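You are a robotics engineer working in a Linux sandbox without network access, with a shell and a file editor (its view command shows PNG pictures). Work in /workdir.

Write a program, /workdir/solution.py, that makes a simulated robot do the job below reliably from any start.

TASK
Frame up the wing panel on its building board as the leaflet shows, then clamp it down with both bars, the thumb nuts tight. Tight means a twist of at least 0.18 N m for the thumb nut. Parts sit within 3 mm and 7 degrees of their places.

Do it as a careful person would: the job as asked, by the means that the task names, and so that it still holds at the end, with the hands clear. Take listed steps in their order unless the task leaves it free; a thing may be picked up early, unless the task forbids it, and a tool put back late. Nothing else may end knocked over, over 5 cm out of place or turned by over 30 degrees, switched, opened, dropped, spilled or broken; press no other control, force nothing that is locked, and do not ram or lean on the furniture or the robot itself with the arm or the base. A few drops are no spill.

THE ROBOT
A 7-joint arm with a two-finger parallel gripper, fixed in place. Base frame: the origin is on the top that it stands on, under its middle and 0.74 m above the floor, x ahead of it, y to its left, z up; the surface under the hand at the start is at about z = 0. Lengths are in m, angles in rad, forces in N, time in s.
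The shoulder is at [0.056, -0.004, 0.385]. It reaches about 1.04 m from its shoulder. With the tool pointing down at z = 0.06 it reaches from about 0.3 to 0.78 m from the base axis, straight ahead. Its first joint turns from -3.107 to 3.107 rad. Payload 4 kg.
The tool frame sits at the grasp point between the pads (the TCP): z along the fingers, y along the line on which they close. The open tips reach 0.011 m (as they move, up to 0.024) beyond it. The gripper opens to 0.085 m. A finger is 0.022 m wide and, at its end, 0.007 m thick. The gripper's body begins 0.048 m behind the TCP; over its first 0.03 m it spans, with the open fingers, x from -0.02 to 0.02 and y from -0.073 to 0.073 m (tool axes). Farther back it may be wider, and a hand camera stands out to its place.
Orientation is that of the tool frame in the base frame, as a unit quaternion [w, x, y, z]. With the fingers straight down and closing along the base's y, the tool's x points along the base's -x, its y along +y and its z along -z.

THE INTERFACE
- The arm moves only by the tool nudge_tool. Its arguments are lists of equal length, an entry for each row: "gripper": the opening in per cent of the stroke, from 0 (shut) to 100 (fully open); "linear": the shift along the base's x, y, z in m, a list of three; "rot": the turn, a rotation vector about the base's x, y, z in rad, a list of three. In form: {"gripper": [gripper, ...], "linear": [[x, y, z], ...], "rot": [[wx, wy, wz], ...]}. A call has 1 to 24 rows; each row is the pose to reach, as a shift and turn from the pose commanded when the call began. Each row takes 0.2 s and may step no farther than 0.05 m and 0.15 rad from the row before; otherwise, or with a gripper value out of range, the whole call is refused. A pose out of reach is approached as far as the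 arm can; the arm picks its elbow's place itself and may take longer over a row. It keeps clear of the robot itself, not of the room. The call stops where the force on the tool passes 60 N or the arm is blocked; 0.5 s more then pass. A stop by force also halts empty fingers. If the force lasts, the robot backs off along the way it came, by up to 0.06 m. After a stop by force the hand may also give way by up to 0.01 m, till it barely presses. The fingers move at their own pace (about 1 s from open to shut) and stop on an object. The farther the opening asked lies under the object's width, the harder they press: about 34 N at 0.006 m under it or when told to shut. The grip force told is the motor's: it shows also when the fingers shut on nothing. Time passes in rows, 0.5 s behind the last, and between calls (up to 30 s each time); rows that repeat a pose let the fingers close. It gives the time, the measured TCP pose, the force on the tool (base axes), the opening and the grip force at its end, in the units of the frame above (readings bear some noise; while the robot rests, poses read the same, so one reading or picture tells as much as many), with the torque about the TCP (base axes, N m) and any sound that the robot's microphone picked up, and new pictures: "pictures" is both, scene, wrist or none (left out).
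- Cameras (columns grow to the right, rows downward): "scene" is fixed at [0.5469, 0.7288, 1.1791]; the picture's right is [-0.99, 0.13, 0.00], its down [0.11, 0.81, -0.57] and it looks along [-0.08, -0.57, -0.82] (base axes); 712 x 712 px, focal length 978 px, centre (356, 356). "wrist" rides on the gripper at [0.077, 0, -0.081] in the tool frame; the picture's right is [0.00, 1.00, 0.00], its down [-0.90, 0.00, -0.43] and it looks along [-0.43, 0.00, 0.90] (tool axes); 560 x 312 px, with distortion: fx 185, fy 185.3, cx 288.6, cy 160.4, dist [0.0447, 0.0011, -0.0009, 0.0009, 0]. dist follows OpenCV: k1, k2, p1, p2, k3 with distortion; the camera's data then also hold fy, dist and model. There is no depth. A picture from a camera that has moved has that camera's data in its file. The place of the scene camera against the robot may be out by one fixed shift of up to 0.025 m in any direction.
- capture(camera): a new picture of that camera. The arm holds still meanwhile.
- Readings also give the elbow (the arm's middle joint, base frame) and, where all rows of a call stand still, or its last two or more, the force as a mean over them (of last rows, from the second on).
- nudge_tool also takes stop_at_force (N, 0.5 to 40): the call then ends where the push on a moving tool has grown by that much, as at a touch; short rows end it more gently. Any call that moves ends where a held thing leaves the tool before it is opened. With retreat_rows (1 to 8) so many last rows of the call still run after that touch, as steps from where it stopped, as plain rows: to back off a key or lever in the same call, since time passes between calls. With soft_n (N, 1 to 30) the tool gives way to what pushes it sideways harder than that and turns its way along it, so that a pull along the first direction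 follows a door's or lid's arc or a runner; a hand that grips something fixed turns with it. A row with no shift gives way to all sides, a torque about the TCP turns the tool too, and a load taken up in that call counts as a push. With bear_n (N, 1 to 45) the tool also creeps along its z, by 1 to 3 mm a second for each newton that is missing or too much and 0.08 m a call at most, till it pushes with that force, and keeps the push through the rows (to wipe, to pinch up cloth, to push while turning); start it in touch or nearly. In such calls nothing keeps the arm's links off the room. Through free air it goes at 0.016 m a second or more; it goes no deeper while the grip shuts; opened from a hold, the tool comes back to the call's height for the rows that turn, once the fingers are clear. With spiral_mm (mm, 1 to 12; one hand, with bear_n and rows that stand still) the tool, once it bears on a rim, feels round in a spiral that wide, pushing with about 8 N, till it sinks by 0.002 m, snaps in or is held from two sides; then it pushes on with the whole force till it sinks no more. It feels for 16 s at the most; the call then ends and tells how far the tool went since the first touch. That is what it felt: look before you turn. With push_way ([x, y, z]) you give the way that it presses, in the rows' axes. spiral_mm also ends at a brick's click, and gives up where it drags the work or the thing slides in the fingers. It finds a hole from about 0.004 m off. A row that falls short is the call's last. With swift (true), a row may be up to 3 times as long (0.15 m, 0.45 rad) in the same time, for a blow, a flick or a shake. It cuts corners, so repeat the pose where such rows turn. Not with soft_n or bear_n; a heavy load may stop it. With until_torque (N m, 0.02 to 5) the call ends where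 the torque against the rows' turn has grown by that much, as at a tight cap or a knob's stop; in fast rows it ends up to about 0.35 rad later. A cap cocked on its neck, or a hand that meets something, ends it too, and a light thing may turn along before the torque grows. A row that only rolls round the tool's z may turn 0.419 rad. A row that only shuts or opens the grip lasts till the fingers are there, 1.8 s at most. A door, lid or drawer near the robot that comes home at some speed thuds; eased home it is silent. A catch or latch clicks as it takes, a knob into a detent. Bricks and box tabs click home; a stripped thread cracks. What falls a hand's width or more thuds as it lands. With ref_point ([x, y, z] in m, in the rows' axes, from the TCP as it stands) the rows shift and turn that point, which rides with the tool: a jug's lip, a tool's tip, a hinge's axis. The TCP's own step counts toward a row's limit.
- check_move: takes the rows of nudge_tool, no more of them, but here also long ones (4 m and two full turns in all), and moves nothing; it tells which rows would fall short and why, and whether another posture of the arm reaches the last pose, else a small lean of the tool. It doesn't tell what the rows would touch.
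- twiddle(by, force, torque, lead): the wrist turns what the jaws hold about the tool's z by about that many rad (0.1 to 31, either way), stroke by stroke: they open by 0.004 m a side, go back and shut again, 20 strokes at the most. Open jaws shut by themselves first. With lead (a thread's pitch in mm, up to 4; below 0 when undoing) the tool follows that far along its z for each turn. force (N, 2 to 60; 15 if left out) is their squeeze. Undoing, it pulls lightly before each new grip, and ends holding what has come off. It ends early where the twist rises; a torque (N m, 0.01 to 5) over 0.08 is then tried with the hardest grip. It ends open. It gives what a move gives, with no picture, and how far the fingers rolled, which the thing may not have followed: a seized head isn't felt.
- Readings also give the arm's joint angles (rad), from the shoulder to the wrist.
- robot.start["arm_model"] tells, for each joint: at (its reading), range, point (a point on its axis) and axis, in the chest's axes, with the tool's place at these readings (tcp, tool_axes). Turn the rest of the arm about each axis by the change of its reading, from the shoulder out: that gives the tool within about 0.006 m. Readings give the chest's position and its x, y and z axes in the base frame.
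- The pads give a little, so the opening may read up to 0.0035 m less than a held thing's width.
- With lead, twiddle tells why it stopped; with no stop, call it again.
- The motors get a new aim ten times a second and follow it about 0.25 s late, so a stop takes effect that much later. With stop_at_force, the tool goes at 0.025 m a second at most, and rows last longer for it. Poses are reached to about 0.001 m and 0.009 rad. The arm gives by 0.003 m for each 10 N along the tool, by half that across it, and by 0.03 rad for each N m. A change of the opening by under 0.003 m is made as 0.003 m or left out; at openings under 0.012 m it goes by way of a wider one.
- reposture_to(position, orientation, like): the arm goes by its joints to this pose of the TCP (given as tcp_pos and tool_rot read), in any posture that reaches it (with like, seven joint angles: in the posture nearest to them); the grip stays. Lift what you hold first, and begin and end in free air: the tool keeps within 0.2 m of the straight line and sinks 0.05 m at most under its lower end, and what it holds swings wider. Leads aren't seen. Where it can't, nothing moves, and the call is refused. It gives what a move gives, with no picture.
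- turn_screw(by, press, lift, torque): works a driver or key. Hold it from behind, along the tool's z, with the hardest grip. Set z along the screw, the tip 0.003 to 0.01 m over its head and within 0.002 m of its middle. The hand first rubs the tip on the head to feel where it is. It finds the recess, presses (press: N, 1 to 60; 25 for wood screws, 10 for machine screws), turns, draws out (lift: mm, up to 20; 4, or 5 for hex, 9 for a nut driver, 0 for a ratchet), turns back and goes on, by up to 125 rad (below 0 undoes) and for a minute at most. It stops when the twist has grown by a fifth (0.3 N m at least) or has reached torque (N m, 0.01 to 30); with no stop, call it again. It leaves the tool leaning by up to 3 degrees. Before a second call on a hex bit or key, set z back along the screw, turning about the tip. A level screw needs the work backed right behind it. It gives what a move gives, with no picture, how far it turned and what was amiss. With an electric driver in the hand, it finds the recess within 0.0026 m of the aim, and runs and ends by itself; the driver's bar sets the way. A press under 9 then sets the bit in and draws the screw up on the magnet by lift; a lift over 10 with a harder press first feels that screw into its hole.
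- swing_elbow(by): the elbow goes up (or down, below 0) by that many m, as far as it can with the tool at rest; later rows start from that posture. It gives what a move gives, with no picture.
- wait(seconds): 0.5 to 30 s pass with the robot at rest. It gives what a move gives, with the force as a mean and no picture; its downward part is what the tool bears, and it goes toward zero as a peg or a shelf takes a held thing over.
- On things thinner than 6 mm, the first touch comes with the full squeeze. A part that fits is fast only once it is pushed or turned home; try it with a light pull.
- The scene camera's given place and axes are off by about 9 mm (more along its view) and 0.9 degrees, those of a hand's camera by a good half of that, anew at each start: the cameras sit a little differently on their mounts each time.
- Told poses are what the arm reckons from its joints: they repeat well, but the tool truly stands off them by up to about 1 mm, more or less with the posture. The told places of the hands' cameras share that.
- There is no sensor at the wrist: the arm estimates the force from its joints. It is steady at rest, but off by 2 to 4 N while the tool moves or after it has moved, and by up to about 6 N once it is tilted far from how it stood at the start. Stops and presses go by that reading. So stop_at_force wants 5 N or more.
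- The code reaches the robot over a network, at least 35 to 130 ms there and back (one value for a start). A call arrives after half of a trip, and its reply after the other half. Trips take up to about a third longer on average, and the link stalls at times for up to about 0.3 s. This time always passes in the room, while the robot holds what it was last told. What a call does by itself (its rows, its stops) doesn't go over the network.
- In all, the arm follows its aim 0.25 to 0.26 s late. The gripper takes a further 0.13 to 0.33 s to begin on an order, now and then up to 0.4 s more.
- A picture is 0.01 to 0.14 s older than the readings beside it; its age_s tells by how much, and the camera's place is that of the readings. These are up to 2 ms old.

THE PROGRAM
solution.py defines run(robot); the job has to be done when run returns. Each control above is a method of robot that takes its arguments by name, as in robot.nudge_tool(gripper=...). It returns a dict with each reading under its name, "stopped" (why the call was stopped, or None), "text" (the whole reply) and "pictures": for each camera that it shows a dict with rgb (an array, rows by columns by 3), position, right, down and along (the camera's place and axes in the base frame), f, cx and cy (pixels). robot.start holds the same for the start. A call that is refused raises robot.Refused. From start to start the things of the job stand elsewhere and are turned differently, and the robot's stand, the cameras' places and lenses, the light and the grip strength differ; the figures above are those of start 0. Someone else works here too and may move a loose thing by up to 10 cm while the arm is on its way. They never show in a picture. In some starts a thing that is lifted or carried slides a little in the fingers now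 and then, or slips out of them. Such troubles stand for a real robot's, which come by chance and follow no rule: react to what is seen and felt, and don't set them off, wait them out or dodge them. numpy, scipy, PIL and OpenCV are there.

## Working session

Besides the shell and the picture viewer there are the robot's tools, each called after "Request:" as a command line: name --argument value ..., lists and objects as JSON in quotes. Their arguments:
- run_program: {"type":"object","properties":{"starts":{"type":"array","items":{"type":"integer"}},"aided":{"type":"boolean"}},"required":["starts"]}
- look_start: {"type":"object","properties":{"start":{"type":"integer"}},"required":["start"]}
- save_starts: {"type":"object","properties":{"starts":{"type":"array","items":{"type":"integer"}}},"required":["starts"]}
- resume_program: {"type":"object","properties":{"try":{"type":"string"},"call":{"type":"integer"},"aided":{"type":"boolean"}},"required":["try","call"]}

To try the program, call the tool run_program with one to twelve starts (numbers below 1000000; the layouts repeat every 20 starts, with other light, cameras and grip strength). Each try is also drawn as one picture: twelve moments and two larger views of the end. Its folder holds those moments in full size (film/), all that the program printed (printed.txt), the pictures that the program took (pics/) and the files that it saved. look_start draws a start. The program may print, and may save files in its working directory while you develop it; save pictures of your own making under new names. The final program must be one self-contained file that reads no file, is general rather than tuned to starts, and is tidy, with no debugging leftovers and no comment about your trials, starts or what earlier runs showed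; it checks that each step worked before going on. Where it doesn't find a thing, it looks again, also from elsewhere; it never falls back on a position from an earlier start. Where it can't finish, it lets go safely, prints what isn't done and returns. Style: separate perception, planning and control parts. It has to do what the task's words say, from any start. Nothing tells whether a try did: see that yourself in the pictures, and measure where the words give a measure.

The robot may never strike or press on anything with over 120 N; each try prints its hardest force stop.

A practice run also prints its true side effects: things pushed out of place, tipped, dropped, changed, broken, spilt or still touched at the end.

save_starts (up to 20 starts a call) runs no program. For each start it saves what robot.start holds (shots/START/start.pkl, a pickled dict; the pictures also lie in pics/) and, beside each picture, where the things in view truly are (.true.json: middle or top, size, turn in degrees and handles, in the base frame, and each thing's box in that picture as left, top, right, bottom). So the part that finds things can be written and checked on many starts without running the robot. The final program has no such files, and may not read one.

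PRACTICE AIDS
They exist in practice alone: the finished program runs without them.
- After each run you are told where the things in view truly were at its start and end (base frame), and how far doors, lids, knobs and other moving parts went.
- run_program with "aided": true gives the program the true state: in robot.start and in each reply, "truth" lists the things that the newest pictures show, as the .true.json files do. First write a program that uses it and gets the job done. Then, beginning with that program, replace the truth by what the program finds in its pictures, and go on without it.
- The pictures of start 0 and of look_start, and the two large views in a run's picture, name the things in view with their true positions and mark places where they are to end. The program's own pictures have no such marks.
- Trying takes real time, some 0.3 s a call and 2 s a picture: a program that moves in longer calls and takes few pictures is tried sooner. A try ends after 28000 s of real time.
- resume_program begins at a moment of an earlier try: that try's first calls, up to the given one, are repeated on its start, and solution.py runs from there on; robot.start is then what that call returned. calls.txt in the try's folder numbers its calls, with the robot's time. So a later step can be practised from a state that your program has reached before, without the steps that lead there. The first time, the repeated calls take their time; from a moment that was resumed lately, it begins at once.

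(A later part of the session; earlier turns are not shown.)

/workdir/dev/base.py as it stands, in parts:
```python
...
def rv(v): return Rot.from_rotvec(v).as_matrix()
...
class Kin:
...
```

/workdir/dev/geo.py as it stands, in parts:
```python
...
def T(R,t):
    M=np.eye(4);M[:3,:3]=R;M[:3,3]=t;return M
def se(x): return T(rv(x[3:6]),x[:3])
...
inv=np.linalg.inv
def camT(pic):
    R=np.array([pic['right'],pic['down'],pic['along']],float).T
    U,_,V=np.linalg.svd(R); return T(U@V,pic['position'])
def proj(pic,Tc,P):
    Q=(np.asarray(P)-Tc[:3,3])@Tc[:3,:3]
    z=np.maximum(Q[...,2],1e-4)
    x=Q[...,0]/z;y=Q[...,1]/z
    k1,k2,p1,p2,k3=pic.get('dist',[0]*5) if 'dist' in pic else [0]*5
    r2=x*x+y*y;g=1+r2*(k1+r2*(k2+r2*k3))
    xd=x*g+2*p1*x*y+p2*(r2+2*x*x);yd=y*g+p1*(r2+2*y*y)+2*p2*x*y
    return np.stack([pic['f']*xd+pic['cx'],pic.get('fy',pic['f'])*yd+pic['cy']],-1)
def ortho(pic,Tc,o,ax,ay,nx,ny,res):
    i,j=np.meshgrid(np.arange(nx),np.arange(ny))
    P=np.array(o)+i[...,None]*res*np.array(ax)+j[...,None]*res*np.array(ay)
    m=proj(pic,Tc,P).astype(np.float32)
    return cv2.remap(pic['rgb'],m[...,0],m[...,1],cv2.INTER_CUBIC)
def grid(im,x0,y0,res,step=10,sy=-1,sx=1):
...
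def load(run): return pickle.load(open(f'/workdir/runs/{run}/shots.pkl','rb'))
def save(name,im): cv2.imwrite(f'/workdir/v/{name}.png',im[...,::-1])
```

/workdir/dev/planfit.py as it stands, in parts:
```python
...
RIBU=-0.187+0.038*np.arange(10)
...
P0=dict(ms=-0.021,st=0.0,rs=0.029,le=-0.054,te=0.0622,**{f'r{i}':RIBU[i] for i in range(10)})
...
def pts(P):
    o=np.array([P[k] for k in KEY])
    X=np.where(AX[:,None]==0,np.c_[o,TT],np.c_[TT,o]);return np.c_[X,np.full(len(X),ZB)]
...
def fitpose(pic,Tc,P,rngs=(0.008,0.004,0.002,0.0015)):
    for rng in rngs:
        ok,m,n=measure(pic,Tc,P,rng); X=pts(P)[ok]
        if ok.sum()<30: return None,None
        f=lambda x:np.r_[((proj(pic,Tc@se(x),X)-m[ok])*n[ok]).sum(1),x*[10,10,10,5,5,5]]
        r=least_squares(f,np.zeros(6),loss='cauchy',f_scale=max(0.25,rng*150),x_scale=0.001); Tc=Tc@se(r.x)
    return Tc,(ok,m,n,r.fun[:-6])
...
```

Request:
run_program --starts '[0,7,8,9,10,11,12,13,14,15,16,17]' --aided true

```text
start 0: the program ran to its end; ended at 313 s after 239 calls; force stops 0; side effects: none; picture: runs/011_start0/film.png
truly, at the start (base frame, m): leading edge strip middle [0.496, -0.086, 0.017], turned -135.0 degrees; main spar middle [0.501, -0.114, 0.02], turned -135.0 degrees; rear spar middle [0.517, -0.129, 0.018], turned -135.0 degrees; top stringer middle [0.544, -0.134, 0.016], turned -135.0 degrees; trailing edge strip middle [0.565, -0.155, 0.016], turned -135.0 degrees; root rib middle [0.627, 0.214, 0.018], turned -135.0 degrees; root rib middle [0.589, 0.176, 0.018], turned -135.0 degrees; wing rib middle [0.646, 0.233, 0.018], turned -135.0 degrees; wing rib middle [0.608, 0.195, 0.018], turned -135.0 degrees; wing rib middle [0.57, 0.157, 0.018], turned -135.0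 degrees; wing rib middle [0.225, -0.188, 0.018], turned -135.0 degrees; wing rib middle [0.206, -0.207, 0.018], turned -135.0 degrees; wing rib middle [0.187, -0.226, 0.018], turned -135.0 degrees; wing rib middle [0.168, -0.246, 0.018], turned -135.0 degrees; wing rib middle [0.149, -0.265, 0.018], turned -135.0 degrees; wing tip block middle [0.311, -0.3, 0.017], turned -135.0 degrees
truly, at the end (base frame, m): leading edge strip middle [0.352, 0.058, 0.023], turned -135.0 degrees; main spar middle [0.365, 0.023, 0.026], turned -135.0 degrees; rear spar middle [0.4, -0.012, 0.024], turned -135.0 degrees; top stringer middle [0.39, 0.02, 0.033], turned -135.0 degrees; trailing edge strip middle [0.435, -0.024, 0.022], turned -135.0 degrees; root rib middle [0.509, 0.138, 0.028], turned -135.0 degrees; root rib middle [0.482, 0.111, 0.028], turned -135.0 degrees; wing rib middle [0.402, 0.03, 0.028], turned -135.0 degrees; wing rib middle [0.428, 0.057, 0.028], turned -135.0 degrees; wing rib middle [0.455, 0.084, 0.028], turned -135.0 degrees; wing rib middle [0.375, 0.003, 0.028], turned -135.0 degrees; wing rib middle [0.348, -0.023, 0.028], turned -135.0 degrees; wing rib middle [0.321, -0.05, 0.028], turned -135.0 degrees; wing rib middle [0.294, -0.077, 0.028], turned -135.0 degrees; wing rib middle [0.267, -0.104, 0.028], turned -135.0 degrees; wing tip block middle [0.249, -0.124, 0.032], turned -136.0 degrees
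rib0 after [0.5 0.3 0.5] yaw -1.0 tilt 0 w 0.014
rib5 hover [-0.1  0.3 -2.8] yaw -0.3 tilt 0 w 0.0027
wing tip block after [ 2.9 -0.7  5. ] yaw -1.0 tilt 20 w 0.0475

start 7: the program ran to its end; ended at 311 s after 241 calls; force stops 0; side effects: none; picture: runs/011_start7/film.png
truly, at the start (base frame, m): leading edge strip middle [0.412, 0.19, 0.017], turned -90.0 degrees; main spar middle [0.435, 0.174, 0.02], turned -90.0 degrees; rear spar middle [0.457, 0.174, 0.018], turned -90.0 degrees; top stringer middle [0.479, 0.19, 0.016], turned -90.0 degrees; trailing edge strip middle [0.509, 0.19, 0.016], turned -90.0 degrees; root rib middle [0.292, 0.495, 0.018], turned -90.0 degrees; root rib middle [0.292, 0.441, 0.018], turned -90.0 degrees; wing rib middle [0.292, 0.522, 0.018], turned -90.0 degrees; wing rib middle [0.292, 0.468, 0.018], turned -90.0 degrees; wing rib middle [0.292, 0.414, 0.018], turned -90.0 degrees; wing rib middle [0.292, -0.074, 0.018], turned -90.0 degrees; wing rib middle [0.292, -0.101, 0.018], turned -90.0 degrees; wing rib middle [0.292, -0.128, 0.018], turned -90.0 degrees; wing rib middle [0.292, -0.155, 0.018], turned -90.0 degrees; wing rib middle [0.292, -0.182, 0.018], turned -90.0 degrees; wing tip block middle [0.431, -0.083, 0.017], turned -87.0 degrees
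truly, at the end (base frame, m): leading edge strip middle [0.208, 0.19, 0.023], turned -90.0 degrees; main spar middle [0.241, 0.174, 0.026], turned -90.0 degrees; rear spar middle [0.291, 0.174, 0.024], turned -90.0 degrees; top stringer middle [0.262, 0.191, 0.033], turned -90.0 degrees; trailing edge strip middle [0.324, 0.19, 0.022], turned -90.0 degrees; root rib middle [0.262, 0.357, 0.028], turned -90.0 degrees; root rib middle [0.262, 0.319, 0.028], turned -90.0 degrees; wing rib middle [0.263, 0.205, 0.028], turned -90.0 degrees; wing rib middle [0.262, 0.243, 0.028], turned -90.0 degrees; wing rib middle [0.262, 0.281, 0.028], turned -90.0 degrees; wing rib middle [0.263, 0.167, 0.028], turned -90.0 degrees; wing rib middle [0.262, 0.128, 0.028], turned -90.0 degrees; wing rib middle [0.262, 0.091, 0.028], turned -90.0 degrees; wing rib middle [0.262, 0.053, 0.028], turned -90.0 degrees; wing rib middle [0.262, 0.015, 0.028], turned -90.0 degrees; wing tip block middle [0.263, -0.011, 0.032], turned -94.0 degrees
rear spar after [-0.5  0.7  2.5] yaw 0.3 tilt 10 w 0.014
rib4 after [-0.4 -1.4  7.5] yaw 0.3 tilt 3 w 0.014
wing tip block after [ 1.6 -0.3  5. ] yaw -3.7 tilt 21 w 0.0476

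start 8: the program ran to its end; ended at 308 s after 240 calls; force stops 0; side effects: none; picture: runs/011_start8/film.png
truly, at the start (base frame, m): leading edge strip middle [0.412, 0.19, 0.017], turned -90.0 degrees; main spar middle [0.435, 0.174, 0.02], turned -90.0 degrees; rear spar middle [0.457, 0.174, 0.018], turned -90.0 degrees; top stringer middle [0.479, 0.19, 0.016], turned -90.0 degrees; trailing edge strip middle [0.509, 0.19, 0.016], turned -90.0 degrees; root rib middle [0.292, 0.495, 0.018], turned -90.0 degrees; root rib middle [0.292, 0.441, 0.018], turned -90.0 degrees; wing rib middle [0.292, 0.522, 0.018], turned -90.0 degrees; wing rib middle [0.292, 0.468, 0.018], turned -90.0 degrees; wing rib middle [0.292, 0.414, 0.018], turned -90.0 degrees; wing rib middle [0.292, -0.074, 0.018], turned -90.0 degrees; wing rib middle [0.292, -0.101, 0.018], turned -90.0 degrees; wing rib middle [0.292, -0.128, 0.018], turned -90.0 degrees; wing rib middle [0.292, -0.155, 0.018], turned -90.0 degrees; wing rib middle [0.292, -0.182, 0.018], turned -90.0 degrees; wing tip block middle [0.432, -0.093, 0.017], turned -90.0 degrees
truly, at the end (base frame, m): leading edge strip middle [0.208, 0.19, 0.023], turned -90.0 degrees; main spar middle [0.241, 0.174, 0.026], turned -90.0 degrees; rear spar middle [0.291, 0.174, 0.024], turned -90.0 degrees; top stringer middle [0.262, 0.191, 0.033], turned -90.0 degrees; trailing edge strip middle [0.326, 0.19, 0.024], turned -90.0 degrees; root rib middle [0.263, 0.356, 0.028], turned -90.0 degrees; root rib middle [0.263, 0.319, 0.028], turned -90.0 degrees; wing rib middle [0.262, 0.205, 0.028], turned -90.0 degrees; wing rib middle [0.262, 0.243, 0.028], turned -90.0 degrees; wing rib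 middle [0.263, 0.281, 0.028], turned -90.0 degrees; wing rib middle [0.262, 0.167, 0.028], turned -90.0 degrees; wing rib middle [0.262, 0.129, 0.028], turned -90.0 degrees; wing rib middle [0.262, 0.091, 0.028], turned -90.0 degrees; wing rib middle [0.262, 0.053, 0.028], turned -90.0 degrees; wing rib middle [0.262, 0.015, 0.028], turned -90.0 degrees; wing tip block middle [0.265, -0.01, 0.032], turned -93.0 degrees
rib0 lift [ 0.6 -2.6 -1.3] yaw 0.3 tilt 0 w 0.0032
rib0 hover [ 0.6 -2.2 -1. ] yaw 0.3 tilt 0 w 0.0028
rib0 after [ 0.9 -0.5 -1. ] yaw 1.2 tilt 2 w 0.014
rib2 after [0.9 0.8 4.2] yaw 0.2 tilt 8 w 0.014
rib3 after [ 0.9 -1.   8.3] yaw 0.2 tilt 5 w 0.014
rib4 after [ 0.9 -0.9  7.4] yaw 0.2 tilt 3 w 0.014
rib5 hover [0.7 2.  0.4] yaw 0.4 tilt 0 w 0.0028
rib8 after [0.9 0.7 2.8] yaw 0.2 tilt 6 w 0.014
wing tip block after [1.8 1.2 5.5] yaw -2.8 tilt 18 w 0.0476

start 9: the program ran to its end; ended at 309 s after 233 calls; force stops 0; side effects: none; picture: runs/011_start9/film.png
truly, at the start (base frame, m): leading edge strip middle [0.34, -0.362, 0.017], turned 180.0 degrees; main spar middle [0.324, -0.385, 0.02], turned 180.0 degrees; rear spar middle [0.324, -0.407, 0.018], turned 180.0 degrees; top stringer middle [0.34, -0.429, 0.016], turned 180.0 degrees; trailing edge strip middle [0.34, -0.459, 0.016], turned 180.0 degrees; root rib middle [0.645, -0.243, 0.018], turned 180.0 degrees; root rib middle [0.591, -0.242, 0.018], turned 180.0 degrees; wing rib middle [0.672, -0.243, 0.018], turned 180.0 degrees; wing rib middle [0.618, -0.243, 0.018], turned 180.0 degrees; wing rib middle [0.564, -0.242, 0.018], turned 180.0 degrees; wing rib middle [0.076, -0.242, 0.018], turned 180.0 degrees; wing rib middle [0.049, -0.242, 0.018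], turned 180.0 degrees; wing rib middle [0.022, -0.242, 0.018], turned 180.0 degrees; wing rib middle [-0.005, -0.242, 0.018], turned 180.0 degrees; wing rib middle [-0.032, -0.242, 0.018], turned 180.0 degrees; wing tip block middle [0.056, -0.382, 0.017], turned 177.0 degrees
truly, at the end (base frame, m): leading edge strip middle [0.34, -0.158, 0.023], turned 180.0 degrees; main spar middle [0.324, -0.191, 0.026], turned 180.0 degrees; rear spar middle [0.324, -0.241, 0.024], turned 180.0 degrees; top stringer middle [0.34, -0.212, 0.033], turned 180.0 degrees; trailing edge strip middle [0.34, -0.275, 0.022], turned 180.0 degrees; root rib middle [0.507, -0.213, 0.028], turned 180.0 degrees; root rib middle [0.469, -0.213, 0.028], turned 179.0 degrees; wing rib middle [0.355, -0.213, 0.028], turned -180.0 degrees; wing rib middle [0.393, -0.213, 0.028], turned 180.0 degrees; wing rib middle [0.541, -0.243, 0.002], turned 176.0 degrees; wing rib middle [0.317, -0.213, 0.028], turned -180.0 degrees; wing rib middle [0.279, -0.212, 0.028], turned -180.0 degrees; wing rib middle [0.241, -0.212, 0.028], turned 180.0 degrees; wing rib middle [-0.005, -0.242, 0.018], turned 180.0 degrees; wing rib middle [0.165, -0.212, 0.028], turned 180.0 degrees; wing tip block middle [0.14, -0.215, 0.027], turned -179.0 degrees
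rib2 LOST phase 0 stopped in row 3: dt 1.3 at [-0.244  0.03   0.066]
   lies [-0.299  0.031  0.018] yaw 0 tilt 0
rib8 LOST phase 0 stopped in row 3: dt 1.2 at [0.324 0.032 0.066]
   lies [0.324 0.031 0.018] yaw 0 tilt 0
rib9 after [0.5 0.4 1.5] yaw 0.1 tilt 7 w 0.014
wing tip block after [ 0.5  0.7 -0. ] yaw 1.1 tilt 0 w 0.0472

start 10: the program ran to its end; ended at 297 s after 234 calls; force stops 0; side effects: none; picture: runs/011_start10/film.png
truly, at the start (base frame, m): leading edge strip middle [0.567, -0.015, 0.017], turned -135.0 degrees; main spar middle [0.572, -0.043, 0.02], turned -135.0 degrees; rear spar middle [0.588, -0.059, 0.018], turned -135.0 degrees; top stringer middle [0.614, -0.063, 0.016], turned -135.0 degrees; trailing edge strip middle [0.636, -0.084, 0.016], turned -135.0 degrees; root rib middle [0.698, 0.285, 0.018], turned -135.0 degrees; root rib middle [0.66, 0.247, 0.018], turned -135.0 degrees; wing rib middle [0.717, 0.304, 0.018], turned -135.0 degrees; wing rib middle [0.679, 0.266, 0.018], turned -135.0 degrees; wing rib middle [0.641, 0.228, 0.018], turned -135.0 degrees; wing rib middle [0.296, -0.117, 0.018], turned -135.0 degrees; wing rib middle [0.277, -0.137, 0.018], turned -135.0 degrees; wing rib middle [0.258, -0.156, 0.018], turned -135.0 degrees; wing rib middle [0.239, -0.175, 0.018], turned -135.0 degrees; wing rib middle [0.219, -0.194, 0.018], turned -135.0 degrees; wing tip block middle [0.382, -0.229, 0.017], turned -135.0 degrees
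truly, at the end (base frame, m): leading edge strip middle [0.423, 0.129, 0.023], turned -135.0 degrees; main spar middle [0.435, 0.094, 0.026], turned -135.0 degrees; rear spar middle [0.47, 0.059, 0.024], turned -135.0 degrees; top stringer middle [0.461, 0.09, 0.033], turned -135.0 degrees; trailing edge strip middle [0.505, 0.047, 0.022], turned -135.0 degrees; root rib middle [0.579, 0.208, 0.028], turned -135.0 degrees; root rib middle [0.66, 0.246, 0.018], turned -135.0 degrees; wing rib middle [0.472, 0.101, 0.028], turned -135.0 degrees; wing rib middle [0.499, 0.128, 0.028], turned -135.0 degrees; wing rib middle [0.526, 0.154, 0.028], turned -135.0 degrees; wing rib middle [0.445, 0.074, 0.028], turned -135.0 degrees; wing rib middle [0.418, 0.047, 0.028], turned -135.0 degrees; wing rib middle [0.391, 0.02, 0.028], turned -135.0 degrees; wing rib middle [0.364, -0.007, 0.028], turned -135.0 degrees; wing rib middle [0.22, -0.194, 0.018], turned -135.0 degrees; wing tip block middle [0.321, -0.053, 0.033], turned -137.0 degrees
rib1 LOST phase 0 stopped in row 3: dt 1.1 at [-0.271  0.03   0.066]
   lies [-0.27   0.031  0.018] yaw -0 tilt 0
rib9 lift [  1.    0.4 -57.8] yaw -0.3 tilt 1 w 0.0
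rib9 LOST phase 1 stopped in row 1: dt 1.6 at [0.342 0.029 0.066]
   lies [0.352 0.03  0.018] yaw -0 tilt 0
wing tip block after [ 1.7 -0.7  6. ] yaw -2.1 tilt 21 w 0.0477

start 11: the program ran to its end; ended at 338 s after 241 calls; force stops 0; side effects: none; picture: runs/011_start11/film.png
truly, at the start (base frame, m): leading edge strip middle [0.34, -0.362, 0.017], turned 180.0 degrees; main spar middle [0.324, -0.385, 0.02], turned 180.0 degrees; rear spar middle [0.324, -0.407, 0.018], turned 180.0 degrees; top stringer middle [0.34, -0.429, 0.016], turned 180.0 degrees; trailing edge strip middle [0.34, -0.459, 0.016], turned 180.0 degrees; root rib middle [0.645, -0.243, 0.018], turned 180.0 degrees; root rib middle [0.591, -0.242, 0.018], turned 180.0 degrees; wing rib middle [0.672, -0.243, 0.018], turned 180.0 degrees; wing rib middle [0.618, -0.243, 0.018], turned 180.0 degrees; wing rib middle [0.564, -0.242, 0.018], turned 180.0 degrees; wing rib middle [0.076, -0.242, 0.018], turned 180.0 degrees; wing rib middle [0.049, -0.242, 0.018], turned 180.0 degrees; wing rib middle [0.022, -0.242, 0.018], turned 180.0 degrees; wing rib middle [-0.005, -0.242, 0.018], turned 180.0 degrees; wing rib middle [-0.032, -0.242, 0.018], turned 180.0 degrees; wing tip block middle [0.06, -0.381, 0.017], turned -180.0 degrees
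truly, at the end (base frame, m): leading edge strip middle [0.34, -0.158, 0.023], turned 180.0 degrees; main spar middle [0.324, -0.191, 0.026], turned 180.0 degrees; rear spar middle [0.324, -0.241, 0.024], turned 180.0 degrees; top stringer middle [0.34, -0.212, 0.041], turned 180.0 degrees; trailing edge strip middle [0.34, -0.275, 0.022], turned 180.0 degrees; root rib middle [0.507, -0.212, 0.028], turned -180.0 degrees; root rib middle [0.469, -0.217, 0.035], turned -180.0 degrees; wing rib middle [0.355, -0.212, 0.028], turned 180.0 degrees; wing rib middle [0.393, -0.212, 0.028], turned -180.0 degrees; wing rib middle [0.431, -0.212, 0.028], turned -180.0 degrees; wing rib middle [0.317, -0.212, 0.028], turned -180.0 degrees; wing rib middle [0.279, -0.212, 0.028], turned -180.0 degrees; wing rib middle [0.241, -0.212, 0.028], turned -180.0 degrees; wing rib middle [0.203, -0.212, 0.028], turned -180.0 degrees; wing rib middle [0.165, -0.212, 0.028], turned -180.0 degrees; wing tip block middle [0.141, -0.215, 0.027], turned -179.0 degrees
rib0 hover [ 0.3 -2.1  0.2] yaw -0.1 tilt 0 w 0.0028
rib1 after [-0.3  0.8  7.5] yaw 1.1 tilt 1 w 0.014
rib2 after [-0.3 -1.1  1.5] yaw 0.1 tilt 5 w 0.014
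top stringer after [-0.3 -0.9  8.5] yaw 0.1 tilt 5 w 0.016
wing tip block after [-0.3 -0.2 -0. ] yaw 1.1 tilt 0 w 0.0476

start 12: the program ran to its end; ended at 305 s after 240 calls; force stops 0; side effects: none; picture: runs/011_start12/film.png
truly, at the start (base frame, m): leading edge strip middle [0.526, -0.057, 0.017], turned -135.0 degrees; main spar middle [0.537, -0.078, 0.02], turned -135.0 degrees; rear spar middle [0.552, -0.094, 0.018], turned -135.0 degrees; top stringer middle [0.579, -0.098, 0.016], turned -135.0 degrees; trailing edge strip middle [0.6, -0.12, 0.016], turned -135.0 degrees; root rib middle [0.663, 0.249, 0.018], turned -135.0 degrees; root rib middle [0.625, 0.211, 0.018], turned -135.0 degrees; wing rib middle [0.682, 0.269, 0.018], turned -135.0 degrees; wing rib middle [0.644, 0.23, 0.018], turned -135.0 degrees; wing rib middle [0.605, 0.192, 0.018], turned -135.0 degrees; wing rib middle [0.26, -0.153, 0.018], turned -135.0 degrees; wing rib middle [0.241, -0.172, 0.018], turned -135.0 degrees; wing rib middle [0.222, -0.191, 0.018], turned -135.0 degrees; wing rib middle [0.203, -0.21, 0.018], turned -135.0 degrees; wing rib middle [0.184, -0.229, 0.018], turned -135.0 degrees; wing tip block middle [0.346, -0.265, 0.017], turned -135.0 degrees
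truly, at the end (base frame, m): leading edge strip middle [0.387, 0.093, 0.023], turned -135.0 degrees; main spar middle [0.4, 0.059, 0.026], turned -135.0 degrees; rear spar middle [0.435, 0.024, 0.024], turned -135.0 degrees; top stringer middle [0.426, 0.055, 0.033], turned -135.0 degrees; trailing edge strip middle [0.47, 0.011, 0.022], turned -135.0 degrees; root rib middle [0.544, 0.173, 0.028], turned -135.0 degrees; root rib middle [0.517, 0.146, 0.028], turned -135.0 degrees; wing rib middle [0.437, 0.066, 0.028], turned -135.0 degrees; wing rib middle [0.464, 0.093, 0.028], turned -135.0 degrees; wing rib middle [0.491, 0.119, 0.028], turned -135.0 degrees; wing rib middle [0.41, 0.039, 0.028], turned -135.0 degrees; wing rib middle [0.383, 0.012, 0.028], turned -135.0 degrees; wing rib middle [0.356, -0.015, 0.028], turned -135.0 degrees; wing rib middle [0.329, -0.041, 0.028], turned -135.0 degrees; wing rib middle [0.302, -0.068, 0.028], turned -135.0 degrees; wing tip block middle [0.287, -0.088, 0.027], turned -136.0 degrees
rib7 after [0.8 0.3 6.5] yaw 1.9 tilt 8 w 0.0139
leading edge strip pre [ 8.  -0.2  0. ] yaw -0.1 tilt 0 w 0.0168
wing tip block after [-0.2  0.3 -0. ] yaw -1.1 tilt 0 w 0.0476

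start 13: the program ran to its end; ended at 320 s after 239 calls; force stops 0; side effects: none; picture: runs/011_start13/film.png
truly, at the start (base frame, m): leading edge strip middle [0.426, -0.157, 0.017], turned -135.0 degrees; main spar middle [0.431, -0.184, 0.02], turned -135.0 degrees; rear spar middle [0.446, -0.2, 0.018], turned -135.0 degrees; top stringer middle [0.473, -0.204, 0.016], turned -135.0 degrees; trailing edge strip middle [0.494, -0.225, 0.016], turned -135.0 degrees; root rib middle [0.557, 0.143, 0.018], turned -135.0 degrees; root rib middle [0.518, 0.105, 0.018], turned -135.0 degrees; wing rib middle [0.576, 0.163, 0.018], turned -135.0 degrees; wing rib middle [0.538, 0.124, 0.018], turned -135.0 degrees; wing rib middle [0.499, 0.086, 0.018], turned -135.0 degrees; wing rib middle [0.154, -0.259, 0.018], turned -135.0 degrees; wing rib middle [0.135, -0.278, 0.018], turned -135.0 degrees; wing rib middle [0.116, -0.297, 0.018], turned -135.0 degrees; wing rib middle [0.097, -0.316, 0.018], turned -135.0 degrees; wing rib middle [0.078, -0.335, 0.018], turned -135.0 degrees; wing tip block middle [0.24, -0.371, 0.017], turned -135.0 degrees
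truly, at the end (base frame, m): leading edge strip middle [0.282, -0.012, 0.023], turned -135.0 degrees; main spar middle [0.293, -0.048, 0.026], turned -135.0 degrees; rear spar middle [0.329, -0.083, 0.024], turned -135.0 degrees; top stringer middle [0.319, -0.052, 0.033], turned -135.0 degrees; trailing edge strip middle [0.364, -0.095, 0.022], turned -135.0 degrees; root rib middle [0.438, 0.067, 0.028], turned -135.0 degrees; root rib middle [0.411, 0.04, 0.028], turned -135.0 degrees; wing rib middle [0.33, -0.041, 0.028], turned -135.0 degrees; wing rib middle [0.357, -0.014, 0.028], turned -135.0 degrees; wing rib middle [0.384, 0.013, 0.028], turned -135.0 degrees; wing rib middle [0.303, -0.068, 0.028], turned -135.0 degrees; wing rib middle [0.277, -0.094, 0.028], turned -135.0 degrees; wing rib middle [0.25, -0.121, 0.028], turned -135.0 degrees; wing rib middle [0.223, -0.148, 0.028], turned -135.0 degrees; wing rib middle [0.196, -0.175, 0.028], turned -135.0 degrees; wing tip block middle [0.181, -0.195, 0.027], turned -135.0 degrees

start 14: the program ran to its end; ended at 297 s after 236 calls; force stops 0; side effects: none; picture: runs/011_start14/film.png
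truly, at the start (base frame, m): leading edge strip middle [0.567, -0.015, 0.017], turned -135.0 degrees; main spar middle [0.572, -0.043, 0.02], turned -135.0 degrees; rear spar middle [0.588, -0.059, 0.018], turned -135.0 degrees; top stringer middle [0.614, -0.063, 0.016], turned -135.0 degrees; trailing edge strip middle [0.636, -0.084, 0.016], turned -135.0 degrees; root rib middle [0.698, 0.285, 0.018], turned -135.0 degrees; root rib middle [0.66, 0.247, 0.018], turned -135.0 degrees; wing rib middle [0.717, 0.304, 0.018], turned -135.0 degrees; wing rib middle [0.679, 0.266, 0.018], turned -135.0 degrees; wing rib middle [0.641, 0.228, 0.018], turned -135.0 degrees; wing rib middle [0.296, -0.117, 0.018], turned -135.0 degrees; wing rib middle [0.277, -0.137, 0.018], turned -135.0 degrees; wing rib middle [0.258, -0.156, 0.018], turned -135.0 degrees; wing rib middle [0.239, -0.175, 0.018], turned -135.0 degrees; wing rib middle [0.219, -0.194, 0.018], turned -135.0 degrees; wing tip block middle [0.382, -0.229, 0.017], turned -135.0 degrees
truly, at the end (base frame, m): leading edge strip middle [0.423, 0.129, 0.023], turned -135.0 degrees; main spar middle [0.435, 0.094, 0.026], turned -135.0 degrees; rear spar middle [0.47, 0.059, 0.024], turned -135.0 degrees; top stringer middle [0.461, 0.09, 0.033], turned -135.0 degrees; trailing edge strip middle [0.505, 0.047, 0.022], turned -135.0 degrees; root rib middle [0.579, 0.208, 0.028], turned -135.0 degrees; root rib middle [0.553, 0.182, 0.028], turned -135.0 degrees; wing rib middle [0.472, 0.101, 0.028], turned -135.0 degrees; wing rib middle [0.499, 0.128, 0.028], turned -135.0 degrees; wing rib middle [0.526, 0.155, 0.028], turned -135.0 degrees; wing rib middle [0.445, 0.074, 0.028], turned -135.0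 degrees; wing rib middle [0.418, 0.047, 0.028], turned -135.0 degrees; wing rib middle [0.258, -0.157, 0.018], turned -135.0 degrees; wing rib middle [0.365, -0.006, 0.028], turned -135.0 degrees; wing rib middle [0.338, -0.033, 0.028], turned -135.0 degrees; wing tip block middle [0.32, -0.053, 0.031], turned -139.0 degrees
rib7 LOST phase 0 stopped in row 3: dt 1.3 at [0.298 0.031 0.067]
   lies [0.299 0.031 0.018] yaw -0 tilt 0
wing tip block after [ 2.3 -1.2  4. ] yaw -4.0 tilt 7 w 0.0468

start 15: the program ran to its end; ended at 301 s after 239 calls; force stops 0; side effects: none; picture: runs/011_start15/film.png
truly, at the start (base frame, m): leading edge strip middle [0.496, -0.086, 0.017], turned -135.0 degrees; main spar middle [0.501, -0.114, 0.02], turned -135.0 degrees; rear spar middle [0.517, -0.129, 0.018], turned -135.0 degrees; top stringer middle [0.544, -0.134, 0.016], turned -135.0 degrees; trailing edge strip middle [0.565, -0.155, 0.016], turned -135.0 degrees; root rib middle [0.627, 0.214, 0.018], turned -135.0 degrees; root rib middle [0.589, 0.176, 0.018], turned -135.0 degrees; wing rib middle [0.646, 0.233, 0.018], turned -135.0 degrees; wing rib middle [0.608, 0.195, 0.018], turned -135.0 degrees; wing rib middle [0.57, 0.157, 0.018], turned -135.0 degrees; wing rib middle [0.225, -0.188, 0.018], turned -135.0 degrees; wing rib middle [0.206, -0.207, 0.018], turned -135.0 degrees; wing rib middle [0.187, -0.226, 0.018], turned -135.0 degrees; wing rib middle [0.168, -0.246, 0.018], turned -135.0 degrees; wing rib middle [0.149, -0.265, 0.018], turned -135.0 degrees; wing tip block middle [0.311, -0.3, 0.017], turned -135.0 degrees
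truly, at the end (base frame, m): leading edge strip middle [0.352, 0.058, 0.023], turned -135.0 degrees; main spar middle [0.364, 0.023, 0.026], turned -135.0 degrees; rear spar middle [0.399, -0.012, 0.024], turned -135.0 degrees; top stringer middle [0.39, 0.02, 0.033], turned -135.0 degrees; trailing edge strip middle [0.435, -0.024, 0.022], turned -135.0 degrees; root rib middle [0.508, 0.138, 0.028], turned -135.0 degrees; root rib middle [0.482, 0.111, 0.028], turned -135.0 degrees; wing rib middle [0.401, 0.03, 0.028], turned -135.0 degrees; wing rib middle [0.428, 0.057, 0.028], turned -135.0 degrees; wing rib middle [0.455, 0.084, 0.028], turned -135.0 degrees; wing rib middle [0.374, 0.003, 0.028], turned -135.0 degrees; wing rib middle [0.347, -0.024, 0.028], turned -135.0 degrees; wing rib middle [0.32, -0.05, 0.028], turned -135.0 degrees; wing rib middle [0.294, -0.077, 0.028], turned -135.0 degrees; wing rib middle [0.267, -0.104, 0.028], turned -135.0 degrees; wing tip block middle [0.251, -0.123, 0.027], turned -135.0 degrees

start 16: the program ran to its end; ended at 328 s after 239 calls; force stops 0; side effects: none; picture: runs/011_start16/film.png
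truly, at the start (base frame, m): leading edge strip middle [0.412, 0.19, 0.017], turned -90.0 degrees; main spar middle [0.435, 0.174, 0.02], turned -90.0 degrees; rear spar middle [0.457, 0.174, 0.018], turned -90.0 degrees; top stringer middle [0.479, 0.19, 0.016], turned -90.0 degrees; trailing edge strip middle [0.509, 0.19, 0.016], turned -90.0 degrees; root rib middle [0.292, 0.495, 0.018], turned -90.0 degrees; root rib middle [0.292, 0.441, 0.018], turned -90.0 degrees; wing rib middle [0.292, 0.522, 0.018], turned -90.0 degrees; wing rib middle [0.292, 0.468, 0.018], turned -90.0 degrees; wing rib middle [0.292, 0.414, 0.018], turned -90.0 degrees; wing rib middle [0.292, -0.074, 0.018], turned -90.0 degrees; wing rib middle [0.292, -0.101, 0.018], turned -90.0 degrees; wing rib middle [0.292, -0.128, 0.018], turned -90.0 degrees; wing rib middle [0.292, -0.155, 0.018], turned -90.0 degrees; wing rib middle [0.292, -0.182, 0.018], turned -90.0 degrees; wing tip block middle [0.432, -0.093, 0.017], turned -90.0 degrees
truly, at the end (base frame, m): leading edge strip middle [0.208, 0.19, 0.023], turned -90.0 degrees; main spar middle [0.241, 0.174, 0.026], turned -90.0 degrees; rear spar middle [0.291, 0.174, 0.024], turned -90.0 degrees; top stringer middle [0.262, 0.191, 0.033], turned -90.0 degrees; trailing edge strip middle [0.325, 0.19, 0.024], turned -90.0 degrees; root rib middle [0.263, 0.357, 0.028], turned -90.0 degrees; root rib middle [0.263, 0.319, 0.028], turned -90.0 degrees; wing rib middle [0.262, 0.205, 0.028], turned -90.0 degrees; wing rib middle [0.262, 0.243, 0.028], turned -90.0 degrees; wing rib middle [0.263, 0.281, 0.028], turned -90.0 degrees; wing rib middle [0.262, 0.167, 0.028], turned -90.0 degrees; wing rib middle [0.262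, 0.129, 0.028], turned -90.0 degrees; wing rib middle [0.262, 0.091, 0.028], turned -90.0 degrees; wing rib middle [0.262, 0.053, 0.028], turned -90.0 degrees; wing rib middle [0.262, 0.015, 0.028], turned -90.0 degrees; wing tip block middle [0.263, -0.013, 0.032], turned -90.0 degrees
rib5 lift [ 0.5  2.  -0.4] yaw -0.2 tilt 1 w 0.0028
rib5 hover [ 0.5  2.  -2.4] yaw -0.1 tilt 1 w 0.0028
rib9 after [0.  2.6 0.5] yaw 0.1 tilt 0 w 0.014
wing tip block after [ 4.  -0.2  5. ] yaw 0.1 tilt 19 w 0.0472

start 17: the program ran to its end; ended at 325 s after 239 calls; force stops 0; side effects: none; picture: runs/011_start17/film.png
truly, at the start (base frame, m): leading edge strip middle [0.581, 0.002, 0.017], turned -45.0 degrees; main spar middle [0.609, 0.007, 0.02], turned -45.0 degrees; rear spar middle [0.624, 0.022, 0.018], turned -45.0 degrees; top stringer middle [0.629, 0.049, 0.016], turned -45.0 degrees; trailing edge strip middle [0.65, 0.07, 0.016], turned -45.0 degrees; root rib middle [0.281, 0.133, 0.018], turned -45.0 degrees; root rib middle [0.319, 0.094, 0.018], turned -45.0 degrees; wing rib middle [0.262, 0.152, 0.018], turned -45.0 degrees; wing rib middle [0.3, 0.113, 0.018], turned -45.0 degrees; wing rib middle [0.338, 0.075, 0.018], turned -45.0 degrees; wing rib middle [0.683, -0.27, 0.018], turned -45.0 degrees; wing rib middle [0.702, -0.289, 0.018], turned -45.0 degrees; wing rib middle [0.722, -0.308, 0.018], turned -45.0 degrees; wing rib middle [0.741, -0.327, 0.018], turned -45.0 degrees; wing rib middle [0.76, -0.346, 0.018], turned -45.0 degrees; wing tip block middle [0.795, -0.184, 0.017], turned -45.0 degrees
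truly, at the end (base frame, m): leading edge strip middle [0.437, -0.143, 0.023], turned -45.0 degrees; main spar middle [0.472, -0.131, 0.026], turned -45.0 degrees; rear spar middle [0.507, -0.096, 0.024], turned -45.0 degrees; top stringer middle [0.476, -0.105, 0.033], turned -45.0 degrees; trailing edge strip middle [0.52, -0.06, 0.022], turned -45.0 degrees; root rib middle [0.357, 0.013, 0.028], turned -45.0 degrees; root rib middle [0.384, -0.013, 0.028], turned -45.0 degrees; wing rib middle [0.465, -0.094, 0.028], turned -45.0 degrees; wing rib middle [0.438, -0.067, 0.028], turned -45.0 degrees; wing rib middle [0.411, -0.04, 0.028], turned -45.0 degrees; wing rib middle [0.492, -0.121, 0.028], turned -45.0 degrees; wing rib middle [0.519, -0.147, 0.028], turned -45.0 degrees; wing rib middle [0.546, -0.174, 0.028], turned -45.0 degrees; wing rib middle [0.572, -0.201, 0.028], turned -45.0 degrees; wing rib middle [0.599, -0.228, 0.028], turned -45.0 degrees; wing tip block middle [0.618, -0.245, 0.033], turned -47.0 degrees
rib9 lift [-0.3  1.   0.8] yaw -1.1 tilt 5 w 0.0027
rib9 hover [ 0.3 -0.2 -0.1] yaw -2.2 tilt 6 w 0.0027
wing tip block after [ 1.5 -0.6  6. ] yaw -2.0 tilt 22 w 0.0475
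```

```bash
cd /workdir/dev; cat > t5.py <<'EOF'
from cal import *
from base import Kin
import sys
def per_view(run):
    st=int(run.split('start')[1]); S=[s for s in load(run) if s['cam']=='wrist']
    if os.path.exists(f'/workdir/runs/{run}/cal.pkl'): TB,x=pickle.load(open(f'/workdir/runs/{run}/cal.pkl','rb'))
    else: _,TB,x=pickle.load(open(f'cal{run[:3]}.pkl','rb'))
    K=Kin(pickle.load(open(f'/workdir/shots/{st}/start.pkl','rb'))); out=[]
    for s in S:
        if any(k in s['tag'] for k in ('rib3','rib4','rib5','rib6','rib7','rib8','rib9','lead','top s','wing','nuts')): continue
        T0=inv(TB)@camT(s['pic'])@se(x[:6]); Tc,o=fitpose(s['pic'],T0,P0,(0.002,0.0015))
        if Tc is None: continue
        ok,m,n,r=o; good=abs(r)<0.4
        if good.sum()<120: continue
        X=pts(P0)[ok][good]; n=n[ok][good]
        J=np.array([((proj(s['pic'],Tc@se(e*1e-6),X)-proj(s['pic'],Tc,X))*n).sum(1)/1e-6 for e in np.eye(6)]).T
        C=inv(J.T@J)*0.4**2+np.diag([0.00008]*3+[0.0002]*3)**2
        out.append((s,Tc,np.linalg.cholesky(inv(C)).T,K.fk(np.array(s['q']))))
    return out,TB,x
import os
for run in sys.argv[1:]:
    V,TB,x0=per_view(run)
    def model(x,s,fk):
        C=camT(s['pic']); p,R,J=fk; d=J@x[12:19]
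        E=T(rv(d[3:]),p+d[:3]-rv(d[3:])@p); return inv(TB@se(x[6:12]))@E@C@se(x0[:6])@se(x[:6])
    res=[]
    for sj in (1e-7,0.002):
        sg=np.r_[[0.005]*6,0.005,0.005,0.001,0.0002,0.0002,0.01,[sj]*7]
        f=lambda y:np.concatenate([L@lg(inv(Tc)@model(y*sg,s,fk)) for s,Tc,L,fk in V]+[y])
        r=least_squares(f,np.zeros(19),loss='soft_l1'); x=r.x*sg
        e=[]
        for s,Tc,L,fk in V:
            M=model(x,s,fk); P=np.r_[(inv(TB)@[*s['p'],1])[:2],0.02,1]; e.append((M@inv(Tc)@P-P)[:3])
        res.append('cost %.0f rms'%r.cost+str((1000*np.sqrt(np.mean(np.square(e),0))).round(2)))
    print(run,len(V),*res,(1000*x[12:19]).round(1),(1000*x[6:12]).round(1))
EOF
python t5.py 004_start7 006_start6 009_start6 010_start1 010_start3 011_start0 011_start8 011_start9 011_start11 011_start17
```

```text
004_start7 20 cost 56 rms[0.25 0.16 0.36] cost 53 rms[0.25 0.17 0.35] [-0.1 -0.5 -0.4  0.3  0.1 -0.4  0. ] [-0.2  0.2 -0.1 -0.  -0.1  0.5]
006_start6 3 cost 3 rms[0.14 0.03 0.09] cost 3 rms[0.12 0.03 0.09] [-0.  -0.3 -0.7  0.4  0.1  0.5  0.1] [-0.2  0.7  0.   0.  -0.   1.3]
009_start6 21 cost 53 rms[0.14 0.16 0.23] cost 45 rms[0.14 0.18 0.21] [ 0.   0.7 -0.1  0.   1.4 -1.5 -0.3] [-0.3  0.3 -0.1 -0.1  0.  -0.5]
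010_start1 22 cost 86 rms[0.25 0.2  0.17] cost 46 rms[0.18 0.16 0.17] [-0.1 -0.5 -1.6  0.7 -0.2  2.4 -0.1] [ 0.4 -1.3 -0.  -0.  -0.1  0.7]
010_start3 22 cost 62 rms[0.17 0.18 0.31] cost 49 rms[0.16 0.21 0.27] [-0.  -0.9 -0.1  1.1 -0.  -1.7  0. ] [-0.2  0.1  0.4 -0.2  0.  -0.1]
011_start0 18 cost 38 rms[0.15 0.12 0.12] cost 31 rms[0.14 0.11 0.1 ] [ 0.1  1.5  0.5 -0.9  0.9 -1.1 -0.3] [-0.   0.6 -0.  -0.1  0.1 -0.7]
011_start8 19 cost 85 rms[0.23 0.3  0.26] cost 56 rms[0.15 0.18 0.24] [-0.3 -3.3 -1.2  2.3  0.7  2.5  0.3] [ 0.7 -0.7  0.2 -0.1 -0.1  5.5]
011_start9 18 cost 39 rms[0.2  0.16 0.18] cost 37 rms[0.19 0.17 0.17] [-0.1  0.5 -0.9 -0.2  0.  -0.6 -0.1] [-0.4 -0.2  0.  -0.   0.   0.4]
011_start11 19 cost 39 rms[0.13 0.17 0.12] cost 31 rms[0.11 0.15 0.11] [-0.1  0.1 -1.8  0.3  0.2  0.3 -0.1] [-0.2 -0.9  0.  -0.1  0.   1.1]
011_start17 19 cost 33 rms[0.12 0.08 0.09] cost 26 rms[0.12 0.08 0.11] [ 0.1 -0.8  1.2 -0.2 -1.5  0.1  0. ] [ 0.5 -0.1 -0.   0.   0.  -1. ]
```

```bash
cd /workdir/dev; cat > t6.py <<'EOF'
from geo import *
import planfit
o=[]
for run,tag in (('010_start3','rib5_hover'),('010_start1','main spar_pre'),('011_start0','rib1_hover'),('010_start2','rib8_lift'),('011_start9','rib2_lost')):
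    S=load(run); TB,x=pickle.load(open(f'/workdir/runs/{run}/cal.pkl','rb'))
    c=[]
    for s in S[:5]:
        Tc=inv(TB)@camT(s['pic'])@se(x[:6]); P=np.array([[u+0.019,v,0.012] for u in planfit.RIBU[:-1] for v in(-0.04,-0.011,0.014,0.04)])
        m=proj(s['pic'],Tc,P).round().astype(int); ok=(m[:,0]>0)&(m[:,0]<559)&(m[:,1]>0)&(m[:,1]<180); c.append(s['pic']['rgb'][m[ok,1],m[ok,0]])
    c=np.vstack(c).astype(float); w=np.median(c,0); print(run,w,c.max(0))
    im=[s for s in S if s['tag']==tag][0]['pic']['rgb']; f=cv2.GaussianBlur(im.astype(np.float32),(0,0),0.6)/w
    warm=(f[...,0]-f[...,2])/(f[...,0]+f[...,2]+0.1)
    g=lambda a:np.repeat(np.clip(a*255,0,255).astype(np.uint8)[...,None],3,2)
    o.append(np.hstack([im,g(warm*2+0.3),g((f[...,0]-f[...,2])*2+0.3)]))
save('a',np.vstack(o))
EOF
python t6.py
```

```text
010_start3 [225.  225.5 226.5] [255. 255. 255.]
010_start1 [234. 232. 228.] [255. 255. 254.]
011_start0 [221. 222. 218.] [237. 239. 240.]
010_start2 [230. 207. 192.] [255. 238. 219.]
011_start9 [244. 245. 235.] [255. 255. 251.]
```

View /workdir/v/a.png

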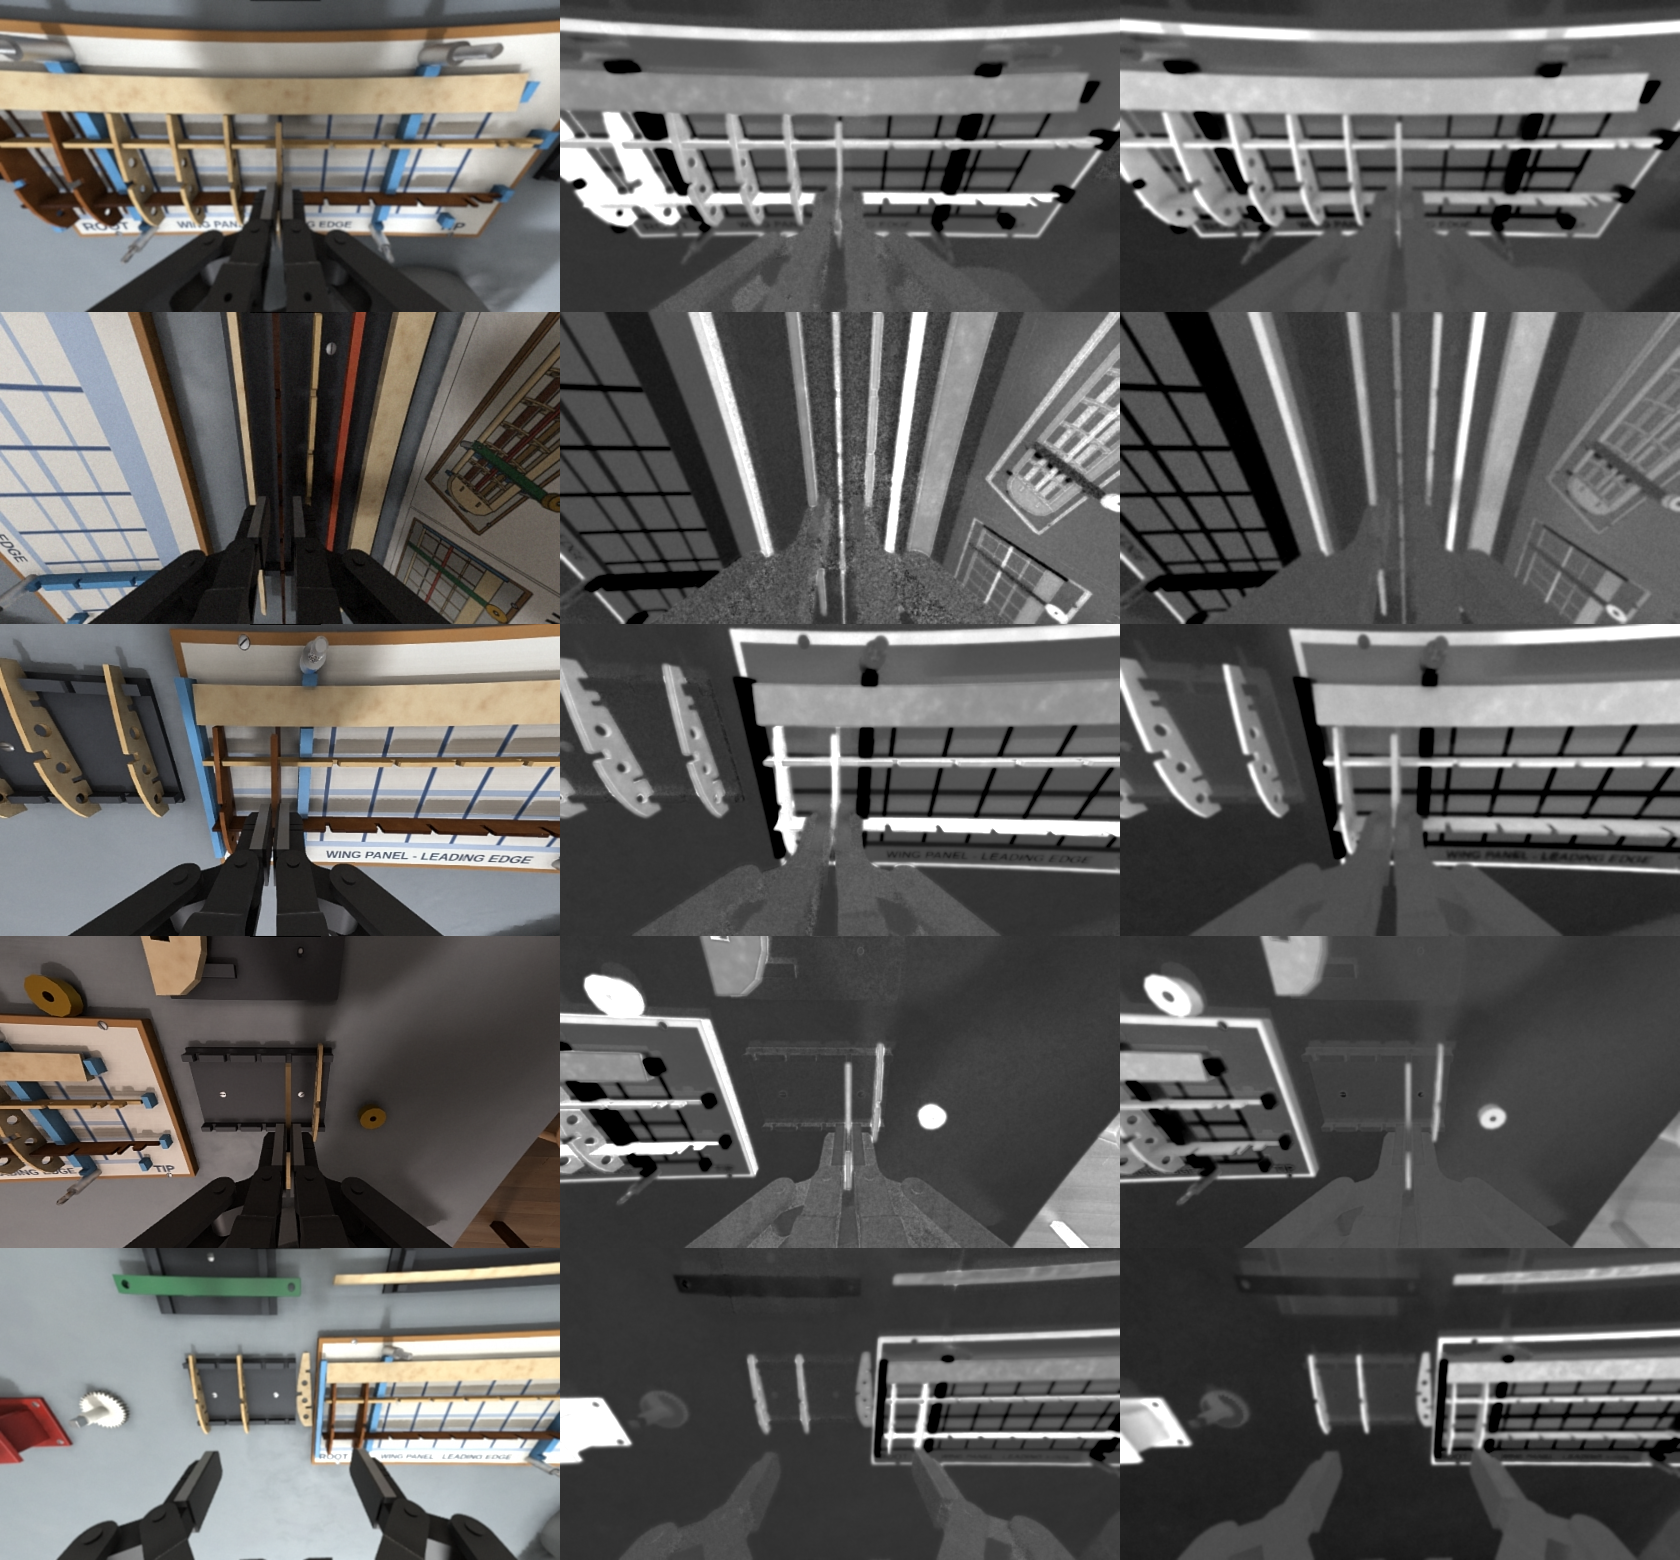

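```bash
cd /workdir/dev; cat > t7.py <<'EOF'
from geo import *
o=[]
run='011_start9'; S=load(run); TB,x=pickle.load(open(f'/workdir/runs/{run}/cal.pkl','rb'))
for tag in ('rib5_hover','rib5_after','wing tip block_after','cal2'):
    s=[s for s in S if s['tag']==tag][0]; Tc=inv(T(s['R'],s['p']))@camT(s['pic'])@se(x[:6])
    im=ortho(s['pic'],Tc,[0.011,-0.005,-0.06],[0,1,0],[0,0,1],720,720,0.000125); im=(255*(im/255.)**0.5).astype(np.uint8)
    im=grid(im,-0.005,-0.06,0.000125,10,sy=1); cv2.putText(im,'w %.1f'%(s['width']*1000),(600,700),0,0.6,(255,255,0),2); o.append(im)
save('a',np.vstack([np.hstack(o[:2]),np.hstack(o[2:])])); print(Tc)
EOF
python t7.py
```

```text
[[-0.008  -0.9053 -0.4248  0.082 ]
 [ 0.9998 -0.0139  0.0107  0.0012]
 [-0.0156 -0.4246  0.9052 -0.0844]
 [ 0.      0.      0.      1.    ]]
```

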